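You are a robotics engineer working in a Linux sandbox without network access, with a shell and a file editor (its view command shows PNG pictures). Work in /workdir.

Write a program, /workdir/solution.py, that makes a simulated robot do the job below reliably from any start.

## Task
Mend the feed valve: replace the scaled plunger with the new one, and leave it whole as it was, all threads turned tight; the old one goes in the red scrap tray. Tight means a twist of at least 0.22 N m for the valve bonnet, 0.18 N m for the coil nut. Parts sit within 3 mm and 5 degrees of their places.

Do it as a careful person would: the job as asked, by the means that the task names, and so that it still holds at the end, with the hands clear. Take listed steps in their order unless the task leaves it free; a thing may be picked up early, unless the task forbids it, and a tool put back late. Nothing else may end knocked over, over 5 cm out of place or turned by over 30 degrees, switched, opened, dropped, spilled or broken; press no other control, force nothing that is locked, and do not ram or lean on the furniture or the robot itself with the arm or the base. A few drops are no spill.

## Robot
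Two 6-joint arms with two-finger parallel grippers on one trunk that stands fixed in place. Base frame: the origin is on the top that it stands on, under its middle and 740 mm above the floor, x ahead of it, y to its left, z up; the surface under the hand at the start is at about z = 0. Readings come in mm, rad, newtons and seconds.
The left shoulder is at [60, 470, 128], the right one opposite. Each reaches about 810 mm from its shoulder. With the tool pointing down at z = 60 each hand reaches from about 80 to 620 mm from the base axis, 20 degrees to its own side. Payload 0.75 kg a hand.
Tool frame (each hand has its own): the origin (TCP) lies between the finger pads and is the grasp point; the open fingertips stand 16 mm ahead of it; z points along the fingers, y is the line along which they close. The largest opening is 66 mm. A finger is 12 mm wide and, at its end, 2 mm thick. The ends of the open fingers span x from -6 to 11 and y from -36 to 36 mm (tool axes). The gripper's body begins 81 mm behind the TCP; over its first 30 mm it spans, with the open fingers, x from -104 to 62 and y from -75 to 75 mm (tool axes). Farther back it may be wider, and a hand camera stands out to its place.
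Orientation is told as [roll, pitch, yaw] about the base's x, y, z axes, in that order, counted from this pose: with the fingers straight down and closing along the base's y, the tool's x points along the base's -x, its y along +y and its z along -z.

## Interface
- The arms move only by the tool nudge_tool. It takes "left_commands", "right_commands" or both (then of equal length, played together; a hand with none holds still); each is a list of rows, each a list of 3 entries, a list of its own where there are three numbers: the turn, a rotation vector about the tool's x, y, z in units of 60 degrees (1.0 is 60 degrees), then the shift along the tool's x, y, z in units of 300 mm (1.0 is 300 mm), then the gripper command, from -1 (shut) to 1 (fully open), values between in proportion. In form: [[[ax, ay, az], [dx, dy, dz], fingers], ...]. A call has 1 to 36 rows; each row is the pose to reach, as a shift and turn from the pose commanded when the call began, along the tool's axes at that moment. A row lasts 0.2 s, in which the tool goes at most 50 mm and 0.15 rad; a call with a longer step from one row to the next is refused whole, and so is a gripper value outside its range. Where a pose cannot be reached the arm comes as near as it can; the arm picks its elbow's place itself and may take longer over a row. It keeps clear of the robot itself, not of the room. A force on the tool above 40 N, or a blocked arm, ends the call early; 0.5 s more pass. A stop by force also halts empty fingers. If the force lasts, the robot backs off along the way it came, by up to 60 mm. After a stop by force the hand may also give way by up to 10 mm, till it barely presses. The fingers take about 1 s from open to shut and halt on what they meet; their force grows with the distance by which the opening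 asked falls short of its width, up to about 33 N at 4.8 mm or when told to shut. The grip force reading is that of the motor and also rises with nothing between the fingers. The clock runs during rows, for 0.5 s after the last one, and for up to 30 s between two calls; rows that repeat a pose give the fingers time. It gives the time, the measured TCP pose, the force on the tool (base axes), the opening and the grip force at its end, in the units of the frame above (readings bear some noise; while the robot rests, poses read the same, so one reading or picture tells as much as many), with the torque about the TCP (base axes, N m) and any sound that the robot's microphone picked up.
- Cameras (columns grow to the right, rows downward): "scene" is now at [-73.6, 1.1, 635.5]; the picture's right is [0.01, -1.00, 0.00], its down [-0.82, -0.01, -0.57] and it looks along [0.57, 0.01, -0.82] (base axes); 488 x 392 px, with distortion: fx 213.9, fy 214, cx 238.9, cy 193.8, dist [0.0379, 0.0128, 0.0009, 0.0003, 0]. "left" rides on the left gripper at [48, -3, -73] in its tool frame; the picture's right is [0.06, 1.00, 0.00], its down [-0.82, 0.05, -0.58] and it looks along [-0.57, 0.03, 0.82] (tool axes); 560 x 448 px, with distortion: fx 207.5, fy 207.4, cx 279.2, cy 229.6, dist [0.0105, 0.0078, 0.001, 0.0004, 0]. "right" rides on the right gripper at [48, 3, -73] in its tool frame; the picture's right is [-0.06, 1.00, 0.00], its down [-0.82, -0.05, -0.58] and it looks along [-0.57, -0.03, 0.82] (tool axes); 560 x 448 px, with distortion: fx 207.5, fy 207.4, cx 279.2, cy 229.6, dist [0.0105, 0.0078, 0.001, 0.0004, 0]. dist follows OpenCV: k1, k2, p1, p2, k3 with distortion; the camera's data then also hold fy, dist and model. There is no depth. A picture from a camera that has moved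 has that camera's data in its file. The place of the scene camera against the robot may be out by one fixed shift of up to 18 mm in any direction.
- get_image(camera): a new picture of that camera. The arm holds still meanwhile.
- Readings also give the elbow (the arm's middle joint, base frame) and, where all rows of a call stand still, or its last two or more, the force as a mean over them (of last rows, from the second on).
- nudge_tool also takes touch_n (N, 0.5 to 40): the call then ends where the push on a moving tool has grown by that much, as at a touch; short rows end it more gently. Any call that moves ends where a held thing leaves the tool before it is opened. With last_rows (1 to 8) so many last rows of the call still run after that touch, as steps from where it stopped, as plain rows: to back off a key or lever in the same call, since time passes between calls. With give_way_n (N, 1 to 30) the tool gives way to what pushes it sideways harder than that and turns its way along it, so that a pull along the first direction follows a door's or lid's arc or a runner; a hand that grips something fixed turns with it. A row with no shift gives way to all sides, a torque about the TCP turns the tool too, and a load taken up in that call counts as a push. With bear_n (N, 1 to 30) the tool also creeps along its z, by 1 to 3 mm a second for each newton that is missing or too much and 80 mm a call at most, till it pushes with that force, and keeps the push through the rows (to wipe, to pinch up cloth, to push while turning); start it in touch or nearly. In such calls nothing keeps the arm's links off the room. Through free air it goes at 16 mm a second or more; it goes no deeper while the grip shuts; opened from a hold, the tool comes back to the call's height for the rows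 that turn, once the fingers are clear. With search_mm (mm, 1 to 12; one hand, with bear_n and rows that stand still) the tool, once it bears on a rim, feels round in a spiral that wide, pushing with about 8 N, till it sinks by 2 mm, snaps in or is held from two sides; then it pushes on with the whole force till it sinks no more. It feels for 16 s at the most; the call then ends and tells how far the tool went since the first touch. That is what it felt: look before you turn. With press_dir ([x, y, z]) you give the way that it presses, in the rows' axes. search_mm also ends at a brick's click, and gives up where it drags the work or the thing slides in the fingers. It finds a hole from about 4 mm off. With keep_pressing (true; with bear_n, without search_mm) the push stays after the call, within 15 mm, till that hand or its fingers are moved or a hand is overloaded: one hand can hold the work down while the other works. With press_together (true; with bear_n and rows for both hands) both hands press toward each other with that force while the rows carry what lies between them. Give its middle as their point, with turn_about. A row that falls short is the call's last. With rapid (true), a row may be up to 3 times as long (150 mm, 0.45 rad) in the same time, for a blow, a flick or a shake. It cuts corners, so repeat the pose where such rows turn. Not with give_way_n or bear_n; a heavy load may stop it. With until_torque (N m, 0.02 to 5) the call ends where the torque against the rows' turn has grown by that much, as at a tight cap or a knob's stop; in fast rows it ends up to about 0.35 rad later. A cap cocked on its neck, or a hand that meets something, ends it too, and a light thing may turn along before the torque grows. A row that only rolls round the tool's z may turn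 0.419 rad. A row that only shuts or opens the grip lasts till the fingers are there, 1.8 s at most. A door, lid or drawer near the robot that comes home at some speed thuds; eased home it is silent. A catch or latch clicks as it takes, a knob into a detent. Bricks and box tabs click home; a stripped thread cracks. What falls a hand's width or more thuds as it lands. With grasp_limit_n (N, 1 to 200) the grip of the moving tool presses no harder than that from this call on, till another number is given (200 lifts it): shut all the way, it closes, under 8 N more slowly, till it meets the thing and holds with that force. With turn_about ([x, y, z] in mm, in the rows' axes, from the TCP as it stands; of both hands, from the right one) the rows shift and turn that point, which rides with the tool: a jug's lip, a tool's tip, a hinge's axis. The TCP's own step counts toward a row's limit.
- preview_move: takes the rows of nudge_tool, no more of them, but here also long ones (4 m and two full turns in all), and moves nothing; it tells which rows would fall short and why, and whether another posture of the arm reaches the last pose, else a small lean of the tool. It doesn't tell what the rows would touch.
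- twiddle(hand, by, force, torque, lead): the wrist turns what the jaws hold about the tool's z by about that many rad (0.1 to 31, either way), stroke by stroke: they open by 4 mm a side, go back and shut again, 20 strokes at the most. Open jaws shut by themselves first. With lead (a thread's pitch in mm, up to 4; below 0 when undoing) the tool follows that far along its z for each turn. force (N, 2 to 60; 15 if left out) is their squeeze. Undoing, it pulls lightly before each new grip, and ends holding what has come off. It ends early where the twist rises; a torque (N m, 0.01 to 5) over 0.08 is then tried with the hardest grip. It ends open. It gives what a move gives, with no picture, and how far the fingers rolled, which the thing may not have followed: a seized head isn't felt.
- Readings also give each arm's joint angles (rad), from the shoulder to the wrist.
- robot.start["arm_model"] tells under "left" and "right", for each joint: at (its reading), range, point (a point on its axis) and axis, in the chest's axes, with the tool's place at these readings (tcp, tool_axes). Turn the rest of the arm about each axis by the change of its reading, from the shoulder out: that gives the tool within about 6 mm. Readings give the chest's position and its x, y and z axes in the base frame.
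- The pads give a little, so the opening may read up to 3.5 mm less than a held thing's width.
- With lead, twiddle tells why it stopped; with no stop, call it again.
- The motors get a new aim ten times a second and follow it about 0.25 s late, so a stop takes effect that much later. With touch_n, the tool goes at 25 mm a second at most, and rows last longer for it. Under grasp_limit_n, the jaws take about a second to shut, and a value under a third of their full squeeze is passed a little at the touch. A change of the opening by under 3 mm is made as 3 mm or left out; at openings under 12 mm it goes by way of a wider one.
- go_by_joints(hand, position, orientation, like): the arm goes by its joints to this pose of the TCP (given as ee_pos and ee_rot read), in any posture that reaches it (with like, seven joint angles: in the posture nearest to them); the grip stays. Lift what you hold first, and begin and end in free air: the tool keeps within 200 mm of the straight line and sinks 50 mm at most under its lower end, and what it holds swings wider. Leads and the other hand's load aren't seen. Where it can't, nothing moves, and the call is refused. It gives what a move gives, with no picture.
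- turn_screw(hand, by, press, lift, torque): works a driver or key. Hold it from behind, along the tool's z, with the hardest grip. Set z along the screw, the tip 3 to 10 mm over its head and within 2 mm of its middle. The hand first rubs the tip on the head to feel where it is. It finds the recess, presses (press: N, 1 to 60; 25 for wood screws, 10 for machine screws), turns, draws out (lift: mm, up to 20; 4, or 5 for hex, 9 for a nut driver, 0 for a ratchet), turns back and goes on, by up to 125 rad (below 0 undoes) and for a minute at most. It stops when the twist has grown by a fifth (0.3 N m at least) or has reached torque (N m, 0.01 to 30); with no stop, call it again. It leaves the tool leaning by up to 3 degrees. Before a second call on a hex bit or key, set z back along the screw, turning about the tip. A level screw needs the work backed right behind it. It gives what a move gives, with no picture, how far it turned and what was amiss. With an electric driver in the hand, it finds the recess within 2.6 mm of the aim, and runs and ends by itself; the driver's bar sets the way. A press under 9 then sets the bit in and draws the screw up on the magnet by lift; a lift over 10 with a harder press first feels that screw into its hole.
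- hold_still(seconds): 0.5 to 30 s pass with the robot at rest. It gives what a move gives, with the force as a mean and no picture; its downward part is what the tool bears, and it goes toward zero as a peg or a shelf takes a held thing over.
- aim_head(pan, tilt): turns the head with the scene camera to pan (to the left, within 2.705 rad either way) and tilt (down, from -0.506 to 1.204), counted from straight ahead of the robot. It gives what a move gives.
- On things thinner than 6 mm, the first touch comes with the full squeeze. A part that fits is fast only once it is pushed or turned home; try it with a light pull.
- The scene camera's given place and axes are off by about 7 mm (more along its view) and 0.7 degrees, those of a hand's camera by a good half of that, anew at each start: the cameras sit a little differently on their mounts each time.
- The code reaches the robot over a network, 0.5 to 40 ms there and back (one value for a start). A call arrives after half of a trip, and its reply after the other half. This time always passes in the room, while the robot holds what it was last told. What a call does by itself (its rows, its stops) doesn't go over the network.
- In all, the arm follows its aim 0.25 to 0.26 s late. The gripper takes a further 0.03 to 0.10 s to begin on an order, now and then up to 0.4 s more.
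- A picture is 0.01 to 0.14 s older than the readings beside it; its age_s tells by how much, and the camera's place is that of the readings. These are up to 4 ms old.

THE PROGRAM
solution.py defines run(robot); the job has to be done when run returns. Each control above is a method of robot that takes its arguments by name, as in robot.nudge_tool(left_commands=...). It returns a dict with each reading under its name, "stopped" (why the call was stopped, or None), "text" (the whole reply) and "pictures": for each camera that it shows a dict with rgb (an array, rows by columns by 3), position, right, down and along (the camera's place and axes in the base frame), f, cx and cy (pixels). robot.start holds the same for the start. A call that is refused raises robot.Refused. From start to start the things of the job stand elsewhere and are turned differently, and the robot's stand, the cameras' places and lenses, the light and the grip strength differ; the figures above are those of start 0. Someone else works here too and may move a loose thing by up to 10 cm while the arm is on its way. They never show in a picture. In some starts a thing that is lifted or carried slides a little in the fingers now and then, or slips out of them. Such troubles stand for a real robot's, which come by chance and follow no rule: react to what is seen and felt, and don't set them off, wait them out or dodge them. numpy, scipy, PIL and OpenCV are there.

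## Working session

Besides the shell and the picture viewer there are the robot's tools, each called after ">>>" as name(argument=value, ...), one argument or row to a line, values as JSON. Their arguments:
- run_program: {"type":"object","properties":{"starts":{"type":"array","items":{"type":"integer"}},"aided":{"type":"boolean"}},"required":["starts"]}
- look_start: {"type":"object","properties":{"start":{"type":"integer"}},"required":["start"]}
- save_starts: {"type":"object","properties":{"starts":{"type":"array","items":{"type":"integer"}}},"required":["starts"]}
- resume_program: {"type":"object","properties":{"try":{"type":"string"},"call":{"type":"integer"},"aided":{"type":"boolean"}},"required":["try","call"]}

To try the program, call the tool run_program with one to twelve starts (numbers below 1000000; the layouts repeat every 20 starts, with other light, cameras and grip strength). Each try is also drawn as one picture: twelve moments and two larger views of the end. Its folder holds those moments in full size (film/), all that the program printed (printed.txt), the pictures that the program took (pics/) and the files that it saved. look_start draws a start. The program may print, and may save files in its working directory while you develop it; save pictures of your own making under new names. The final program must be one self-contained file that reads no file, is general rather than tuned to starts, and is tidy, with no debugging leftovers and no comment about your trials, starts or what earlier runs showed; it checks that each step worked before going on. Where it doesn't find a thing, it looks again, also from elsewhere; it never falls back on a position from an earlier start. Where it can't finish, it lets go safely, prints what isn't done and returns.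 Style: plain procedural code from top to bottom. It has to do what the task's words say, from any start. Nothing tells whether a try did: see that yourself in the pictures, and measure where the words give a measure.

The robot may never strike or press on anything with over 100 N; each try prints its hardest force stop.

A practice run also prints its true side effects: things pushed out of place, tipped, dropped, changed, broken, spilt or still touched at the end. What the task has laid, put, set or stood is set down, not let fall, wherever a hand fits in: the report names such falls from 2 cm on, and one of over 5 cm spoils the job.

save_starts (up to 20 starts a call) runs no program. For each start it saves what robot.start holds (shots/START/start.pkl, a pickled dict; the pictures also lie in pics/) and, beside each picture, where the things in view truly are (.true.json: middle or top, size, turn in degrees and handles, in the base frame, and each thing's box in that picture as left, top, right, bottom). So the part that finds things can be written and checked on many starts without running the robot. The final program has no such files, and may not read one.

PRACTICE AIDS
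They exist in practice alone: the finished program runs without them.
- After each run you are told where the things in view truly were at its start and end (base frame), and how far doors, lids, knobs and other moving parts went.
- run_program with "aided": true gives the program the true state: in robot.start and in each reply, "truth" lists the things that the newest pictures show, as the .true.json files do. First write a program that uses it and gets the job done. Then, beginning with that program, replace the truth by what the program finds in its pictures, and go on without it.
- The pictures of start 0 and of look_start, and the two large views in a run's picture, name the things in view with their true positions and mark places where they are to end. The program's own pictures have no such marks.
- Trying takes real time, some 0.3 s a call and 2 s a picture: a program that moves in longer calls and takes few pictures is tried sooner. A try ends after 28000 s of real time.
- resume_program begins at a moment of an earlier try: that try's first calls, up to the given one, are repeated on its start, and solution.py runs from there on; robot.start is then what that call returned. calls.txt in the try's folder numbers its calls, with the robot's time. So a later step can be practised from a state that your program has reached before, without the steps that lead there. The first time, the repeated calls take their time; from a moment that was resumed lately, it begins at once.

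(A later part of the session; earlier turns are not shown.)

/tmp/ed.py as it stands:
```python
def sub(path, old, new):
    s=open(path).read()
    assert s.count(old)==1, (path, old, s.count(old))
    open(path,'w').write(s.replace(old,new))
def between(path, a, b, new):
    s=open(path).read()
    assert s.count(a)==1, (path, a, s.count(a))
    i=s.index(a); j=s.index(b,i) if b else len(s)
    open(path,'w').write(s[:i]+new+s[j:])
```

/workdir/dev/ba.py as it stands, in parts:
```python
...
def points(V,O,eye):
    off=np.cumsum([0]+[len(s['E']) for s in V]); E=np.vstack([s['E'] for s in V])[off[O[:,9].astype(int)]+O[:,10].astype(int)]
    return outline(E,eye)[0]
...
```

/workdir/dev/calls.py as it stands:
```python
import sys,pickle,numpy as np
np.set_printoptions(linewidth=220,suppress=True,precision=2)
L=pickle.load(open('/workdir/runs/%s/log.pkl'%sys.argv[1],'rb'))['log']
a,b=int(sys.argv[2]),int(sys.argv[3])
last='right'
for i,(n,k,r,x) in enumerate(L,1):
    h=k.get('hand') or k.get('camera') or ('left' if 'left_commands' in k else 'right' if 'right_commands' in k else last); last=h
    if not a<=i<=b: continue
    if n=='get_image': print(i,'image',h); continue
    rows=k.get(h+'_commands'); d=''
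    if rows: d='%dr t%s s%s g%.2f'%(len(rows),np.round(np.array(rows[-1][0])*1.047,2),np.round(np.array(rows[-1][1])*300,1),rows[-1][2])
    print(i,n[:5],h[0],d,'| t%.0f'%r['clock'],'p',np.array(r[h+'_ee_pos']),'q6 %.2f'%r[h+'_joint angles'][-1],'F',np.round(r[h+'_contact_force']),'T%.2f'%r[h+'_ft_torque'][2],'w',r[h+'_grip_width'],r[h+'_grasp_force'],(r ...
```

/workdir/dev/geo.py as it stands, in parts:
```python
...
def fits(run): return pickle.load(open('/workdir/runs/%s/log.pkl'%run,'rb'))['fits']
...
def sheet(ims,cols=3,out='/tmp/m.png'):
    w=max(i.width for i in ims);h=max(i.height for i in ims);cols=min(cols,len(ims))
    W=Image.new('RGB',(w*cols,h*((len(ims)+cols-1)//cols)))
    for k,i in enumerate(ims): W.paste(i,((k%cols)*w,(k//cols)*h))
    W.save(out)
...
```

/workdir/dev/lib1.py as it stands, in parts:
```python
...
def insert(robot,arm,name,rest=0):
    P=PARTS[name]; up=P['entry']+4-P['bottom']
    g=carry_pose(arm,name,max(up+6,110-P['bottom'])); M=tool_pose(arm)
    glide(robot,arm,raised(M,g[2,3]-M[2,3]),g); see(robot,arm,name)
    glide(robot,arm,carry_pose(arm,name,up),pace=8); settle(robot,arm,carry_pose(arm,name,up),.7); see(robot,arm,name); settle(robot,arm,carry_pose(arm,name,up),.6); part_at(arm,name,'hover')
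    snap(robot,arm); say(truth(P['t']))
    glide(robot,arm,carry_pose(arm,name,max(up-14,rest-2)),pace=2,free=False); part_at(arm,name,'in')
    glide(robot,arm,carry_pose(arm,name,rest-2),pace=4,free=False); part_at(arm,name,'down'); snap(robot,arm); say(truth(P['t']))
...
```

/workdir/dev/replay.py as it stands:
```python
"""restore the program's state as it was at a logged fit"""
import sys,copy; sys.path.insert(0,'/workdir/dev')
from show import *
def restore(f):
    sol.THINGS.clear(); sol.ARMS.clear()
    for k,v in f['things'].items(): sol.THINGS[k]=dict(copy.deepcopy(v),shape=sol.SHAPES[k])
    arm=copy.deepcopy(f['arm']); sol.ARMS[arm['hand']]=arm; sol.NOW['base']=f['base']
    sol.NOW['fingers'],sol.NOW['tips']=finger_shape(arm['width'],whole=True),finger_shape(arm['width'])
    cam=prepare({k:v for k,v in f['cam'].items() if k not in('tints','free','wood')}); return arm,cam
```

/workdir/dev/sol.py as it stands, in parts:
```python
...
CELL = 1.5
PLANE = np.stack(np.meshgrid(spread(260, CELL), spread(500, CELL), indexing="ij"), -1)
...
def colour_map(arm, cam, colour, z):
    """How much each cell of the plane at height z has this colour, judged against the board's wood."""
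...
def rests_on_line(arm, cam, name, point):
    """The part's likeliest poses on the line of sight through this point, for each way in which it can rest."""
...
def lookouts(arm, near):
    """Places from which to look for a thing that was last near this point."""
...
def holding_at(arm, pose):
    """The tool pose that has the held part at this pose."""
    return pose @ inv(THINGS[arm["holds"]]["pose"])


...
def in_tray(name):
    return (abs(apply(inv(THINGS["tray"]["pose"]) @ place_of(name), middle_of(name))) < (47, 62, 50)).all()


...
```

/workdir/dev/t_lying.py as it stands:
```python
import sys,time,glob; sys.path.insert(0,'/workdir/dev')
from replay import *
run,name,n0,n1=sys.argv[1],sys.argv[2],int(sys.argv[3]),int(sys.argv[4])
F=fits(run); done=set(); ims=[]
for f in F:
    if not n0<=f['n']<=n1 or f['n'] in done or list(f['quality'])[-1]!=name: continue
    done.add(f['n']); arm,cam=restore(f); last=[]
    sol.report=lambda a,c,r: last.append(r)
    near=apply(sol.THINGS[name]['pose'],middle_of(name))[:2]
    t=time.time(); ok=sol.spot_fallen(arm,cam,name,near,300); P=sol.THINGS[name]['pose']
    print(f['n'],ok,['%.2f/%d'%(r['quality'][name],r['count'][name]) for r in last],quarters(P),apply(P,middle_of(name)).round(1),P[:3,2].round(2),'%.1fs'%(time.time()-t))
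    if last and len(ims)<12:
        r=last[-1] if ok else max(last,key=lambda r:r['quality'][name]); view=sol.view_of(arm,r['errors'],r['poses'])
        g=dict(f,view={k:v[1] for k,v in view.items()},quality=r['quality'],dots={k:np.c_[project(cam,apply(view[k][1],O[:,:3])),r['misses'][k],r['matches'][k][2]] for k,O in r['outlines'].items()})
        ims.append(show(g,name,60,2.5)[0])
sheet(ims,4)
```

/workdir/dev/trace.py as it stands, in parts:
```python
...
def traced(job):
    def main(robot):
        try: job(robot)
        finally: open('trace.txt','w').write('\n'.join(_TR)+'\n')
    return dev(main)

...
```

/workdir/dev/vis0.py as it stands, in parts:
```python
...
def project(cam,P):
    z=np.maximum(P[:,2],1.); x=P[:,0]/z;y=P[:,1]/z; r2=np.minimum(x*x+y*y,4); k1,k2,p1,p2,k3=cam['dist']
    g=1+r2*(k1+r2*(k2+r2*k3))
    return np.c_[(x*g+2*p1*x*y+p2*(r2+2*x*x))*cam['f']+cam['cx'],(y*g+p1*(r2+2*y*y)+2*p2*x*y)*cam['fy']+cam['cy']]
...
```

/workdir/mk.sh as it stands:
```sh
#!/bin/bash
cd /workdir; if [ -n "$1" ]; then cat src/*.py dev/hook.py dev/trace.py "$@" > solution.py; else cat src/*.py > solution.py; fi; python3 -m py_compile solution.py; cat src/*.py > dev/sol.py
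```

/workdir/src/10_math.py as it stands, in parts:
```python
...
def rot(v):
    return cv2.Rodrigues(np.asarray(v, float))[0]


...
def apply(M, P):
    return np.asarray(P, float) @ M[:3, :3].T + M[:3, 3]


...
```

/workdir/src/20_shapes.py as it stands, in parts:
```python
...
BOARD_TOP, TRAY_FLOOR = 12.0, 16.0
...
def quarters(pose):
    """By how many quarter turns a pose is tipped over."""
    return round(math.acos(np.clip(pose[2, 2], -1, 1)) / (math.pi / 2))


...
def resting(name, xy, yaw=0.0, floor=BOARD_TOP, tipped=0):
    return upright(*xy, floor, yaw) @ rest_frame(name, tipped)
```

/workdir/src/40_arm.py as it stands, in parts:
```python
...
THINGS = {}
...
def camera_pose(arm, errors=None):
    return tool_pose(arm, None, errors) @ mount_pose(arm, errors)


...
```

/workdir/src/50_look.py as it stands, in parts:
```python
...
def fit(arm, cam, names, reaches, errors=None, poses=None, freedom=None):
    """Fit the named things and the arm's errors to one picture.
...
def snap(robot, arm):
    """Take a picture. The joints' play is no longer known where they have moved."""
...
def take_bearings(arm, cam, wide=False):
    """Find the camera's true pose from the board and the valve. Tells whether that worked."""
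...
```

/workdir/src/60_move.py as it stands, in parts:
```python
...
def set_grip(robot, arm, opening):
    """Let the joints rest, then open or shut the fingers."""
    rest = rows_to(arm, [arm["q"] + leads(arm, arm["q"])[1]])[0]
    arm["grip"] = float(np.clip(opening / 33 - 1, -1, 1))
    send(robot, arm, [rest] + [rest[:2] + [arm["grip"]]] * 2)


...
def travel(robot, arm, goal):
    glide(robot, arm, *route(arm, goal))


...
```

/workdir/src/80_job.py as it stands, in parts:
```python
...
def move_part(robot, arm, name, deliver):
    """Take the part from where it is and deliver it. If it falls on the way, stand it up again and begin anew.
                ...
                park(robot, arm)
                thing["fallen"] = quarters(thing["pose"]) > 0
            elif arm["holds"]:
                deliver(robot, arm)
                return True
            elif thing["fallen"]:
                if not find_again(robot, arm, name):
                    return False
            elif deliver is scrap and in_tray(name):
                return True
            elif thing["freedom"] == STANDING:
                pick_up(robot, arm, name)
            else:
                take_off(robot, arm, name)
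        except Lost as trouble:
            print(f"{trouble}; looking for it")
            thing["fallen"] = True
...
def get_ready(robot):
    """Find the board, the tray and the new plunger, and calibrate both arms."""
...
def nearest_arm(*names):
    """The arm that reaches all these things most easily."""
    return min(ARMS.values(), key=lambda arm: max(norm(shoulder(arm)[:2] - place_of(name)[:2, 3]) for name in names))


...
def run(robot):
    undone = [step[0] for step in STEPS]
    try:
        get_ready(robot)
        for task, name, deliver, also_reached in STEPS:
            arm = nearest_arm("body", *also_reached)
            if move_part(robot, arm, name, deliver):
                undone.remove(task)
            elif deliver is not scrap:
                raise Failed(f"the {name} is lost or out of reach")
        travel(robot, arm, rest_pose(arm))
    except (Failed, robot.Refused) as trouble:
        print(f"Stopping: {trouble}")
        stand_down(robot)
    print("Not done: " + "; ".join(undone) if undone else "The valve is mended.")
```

>>> run_program(
  starts=[3,4],
)

```text
start 3: the program ran to its end; ended at 469 s after 283 calls; force stops 0; side effects: scaled plunger was dropped, not set down; picture: runs/042_start3/film.png
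truly, at the start (base frame, mm): new plunger middle [299.0, -128.0, 38.0], turned -34.0 degrees; valve coil middle [360.0, -20.0, 101.0], turned -90.0 degrees; coil washer middle [355.0, -20.0, 126.0], turned -90.0 degrees; valve bonnet middle [355.0, -20.0, 102.0], turned -90.0 degrees; coil nut middle [355.0, -20.0, 137.0], turned -90.0 degrees; red scrap tray top [405.0, 190.0, 16.0], turned -180.0 degrees; feed valve body middle [355.0, -20.0, 43.0], turned -90.0 degrees; valve kit board middle [355.0, -20.0, 14.0], turned -90.0 degrees; red scrap tray middle [405.0, 190.0, 26.0], turned -90.0 degrees; valve leaflet middle [637.0, 195.0, 133.0], turned -90.0 degrees; red plug middle [224.0, 438.0, 7.0], turned -90.0 degrees
truly, at the end (base frame, mm): new plunger middle [299.0, -128.0, 38.0], turned -34.0 degrees; valve coil middle [314.0, -260.0, 34.0], turned -90.0 degrees; coil washer middle [234.0, -213.0, 16.0], turned -90.0 degrees; valve bonnet middle [236.0, -305.0, 56.0], turned -48.0 degrees; coil nut middle [401.0, -169.0, 19.0], turned 128.0 degrees; scaled plunger middle [349.0, 94.0, 19.0], turned 12.0 degrees; red scrap tray top [405.0, 195.0, 16.0], turned 178.0 degrees; valve leaflet middle [637.0, 195.0, 133.0], turned -90.0 degrees; red scrap tray middle [405.0, 195.0, 26.0], turned -92.0 degrees; feed valve body middle [355.0, -20.0, 43.0], turned -89.0 degrees; valve kit board middle [355.0, -20.0, 14.0], turned -90.0 degrees; blue work t-shirt middle [358.0, -558.0, 48.0], its own corners (two of the hem, then the upper outer ends) [[349.0, -465.0, 9.0], [377.0, -568.0, 6.0], [228.0, -477.0, 16.0], [417.0, -489.0, 5.0]], the middle of its top edge [326.0, -667.0, 9.0], 12% lying open; white laundry tote middle [335.0, -566.0, 38.0],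 turned -180.0 degrees; red lead middle [381.0, 451.0, 3.0]; yellow lead middle [381.0, 498.0, 3.0]
[199] DROP bonnet [ -66. -164.  147.]
  [200] heard: thud
the bonnet has slipped out; looking for it
[247] DROP old plunger [ 29. 114. 160.]
  [248] heard: thud
the old plunger has slipped out; looking for it
Stopping: the old plunger is lost or out of reach
[277] FAILED at []
Not done: put the old plunger in the scrap tray; put in the new plunger; refit the bonnet; refit the coil; refit the washer; refit the nut

start 4: the program ran to its end; ended at 468 s after 279 calls; force stops 0; side effects: scaled plunger was dropped, not set down; picture: runs/042_start4/film.png
truly, at the start (base frame, mm): new plunger middle [265.0, -200.0, 38.0], turned -66.0 degrees; valve coil middle [360.0, 30.0, 101.0], turned -90.0 degrees; coil washer middle [355.0, 30.0, 126.0], turned -90.0 degrees; valve bonnet middle [355.0, 30.0, 102.0], turned -90.0 degrees; coil nut middle [355.0, 30.0, 137.0], turned -90.0 degrees; red scrap tray top [405.0, 240.0, 16.0], turned -180.0 degrees; feed valve body middle [355.0, 30.0, 43.0], turned -90.0 degrees; red scrap tray middle [405.0, 240.0, 26.0], turned -90.0 degrees; valve kit board middle [355.0, 30.0, 14.0], turned -90.0 degrees; valve leaflet middle [647.0, 264.0, 133.0], turned -90.0 degrees; red plug middle [224.0, 488.0, 7.0], turned -90.0 degrees; red lead middle [381.0, 500.0, 3.0]; red plug middle [224.0, 512.0, 7.0], turned -90.0 degrees
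truly, at the end (base frame, mm): new plunger middle [265.0, -200.0, 38.0], turned -66.0 degrees; valve coil middle [284.0, 301.0, 34.0], turned -90.0 degrees; coil washer middle [236.0, 225.0, 16.0], turned -90.0 degrees; valve bonnet middle [340.0, 360.0, 56.0], turned 14.0 degrees; coil nut middle [295.0, 165.0, 19.0], turned 128.0 degrees; scaled plunger middle [383.0, 202.0, 23.0], turned 147.0 degrees; red scrap tray top [405.0, 240.0, 16.0], turned 180.0 degrees; red scrap tray middle [405.0, 240.0, 26.0], turned -90.0 degrees; valve leaflet middle [647.0, 264.0, 133.0], turned -90.0 degrees; feed valve body middle [355.0, 30.0, 43.0], turned -90.0 degrees; valve kit board middle [355.0, 30.0, 14.0], turned -90.0 degrees; blue work t-shirt middle [358.0, -508.0, 48.0], its own corners (two of the hem, then the upper outer ends) [[349.0, -415.0, 9.0], [377.0, -519.0, 6.0], [228.0, -428.0, 16.0], [417.0, -439.0, 5.0]], the middle of its top edge [325.0, -617.0, 9.0], 12% lying open; white laundry tote middle [335.0, -516.0, 38.0], turned -180.0 degrees; red lead middle [381.0, 500.0, 3.0]; yellow lead middle [381.0, 548.0, 3.0]; red plug middle [224.0, 488.0, 7.0], turned -90.0 degrees
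[196] DROP bonnet [-13. 322. 145.]
  [197] heard: thud
the bonnet has slipped out; looking for it
[243] DROP old plunger [ 46. 188. 157.]
  [244] heard: thud
the old plunger has slipped out; looking for it
Stopping: the old plunger is lost or out of reach
[273] FAILED at []
Not done: put the old plunger in the scrap tray; put in the new plunger; refit the bonnet; refit the coil; refit the washer; refit the nut
```

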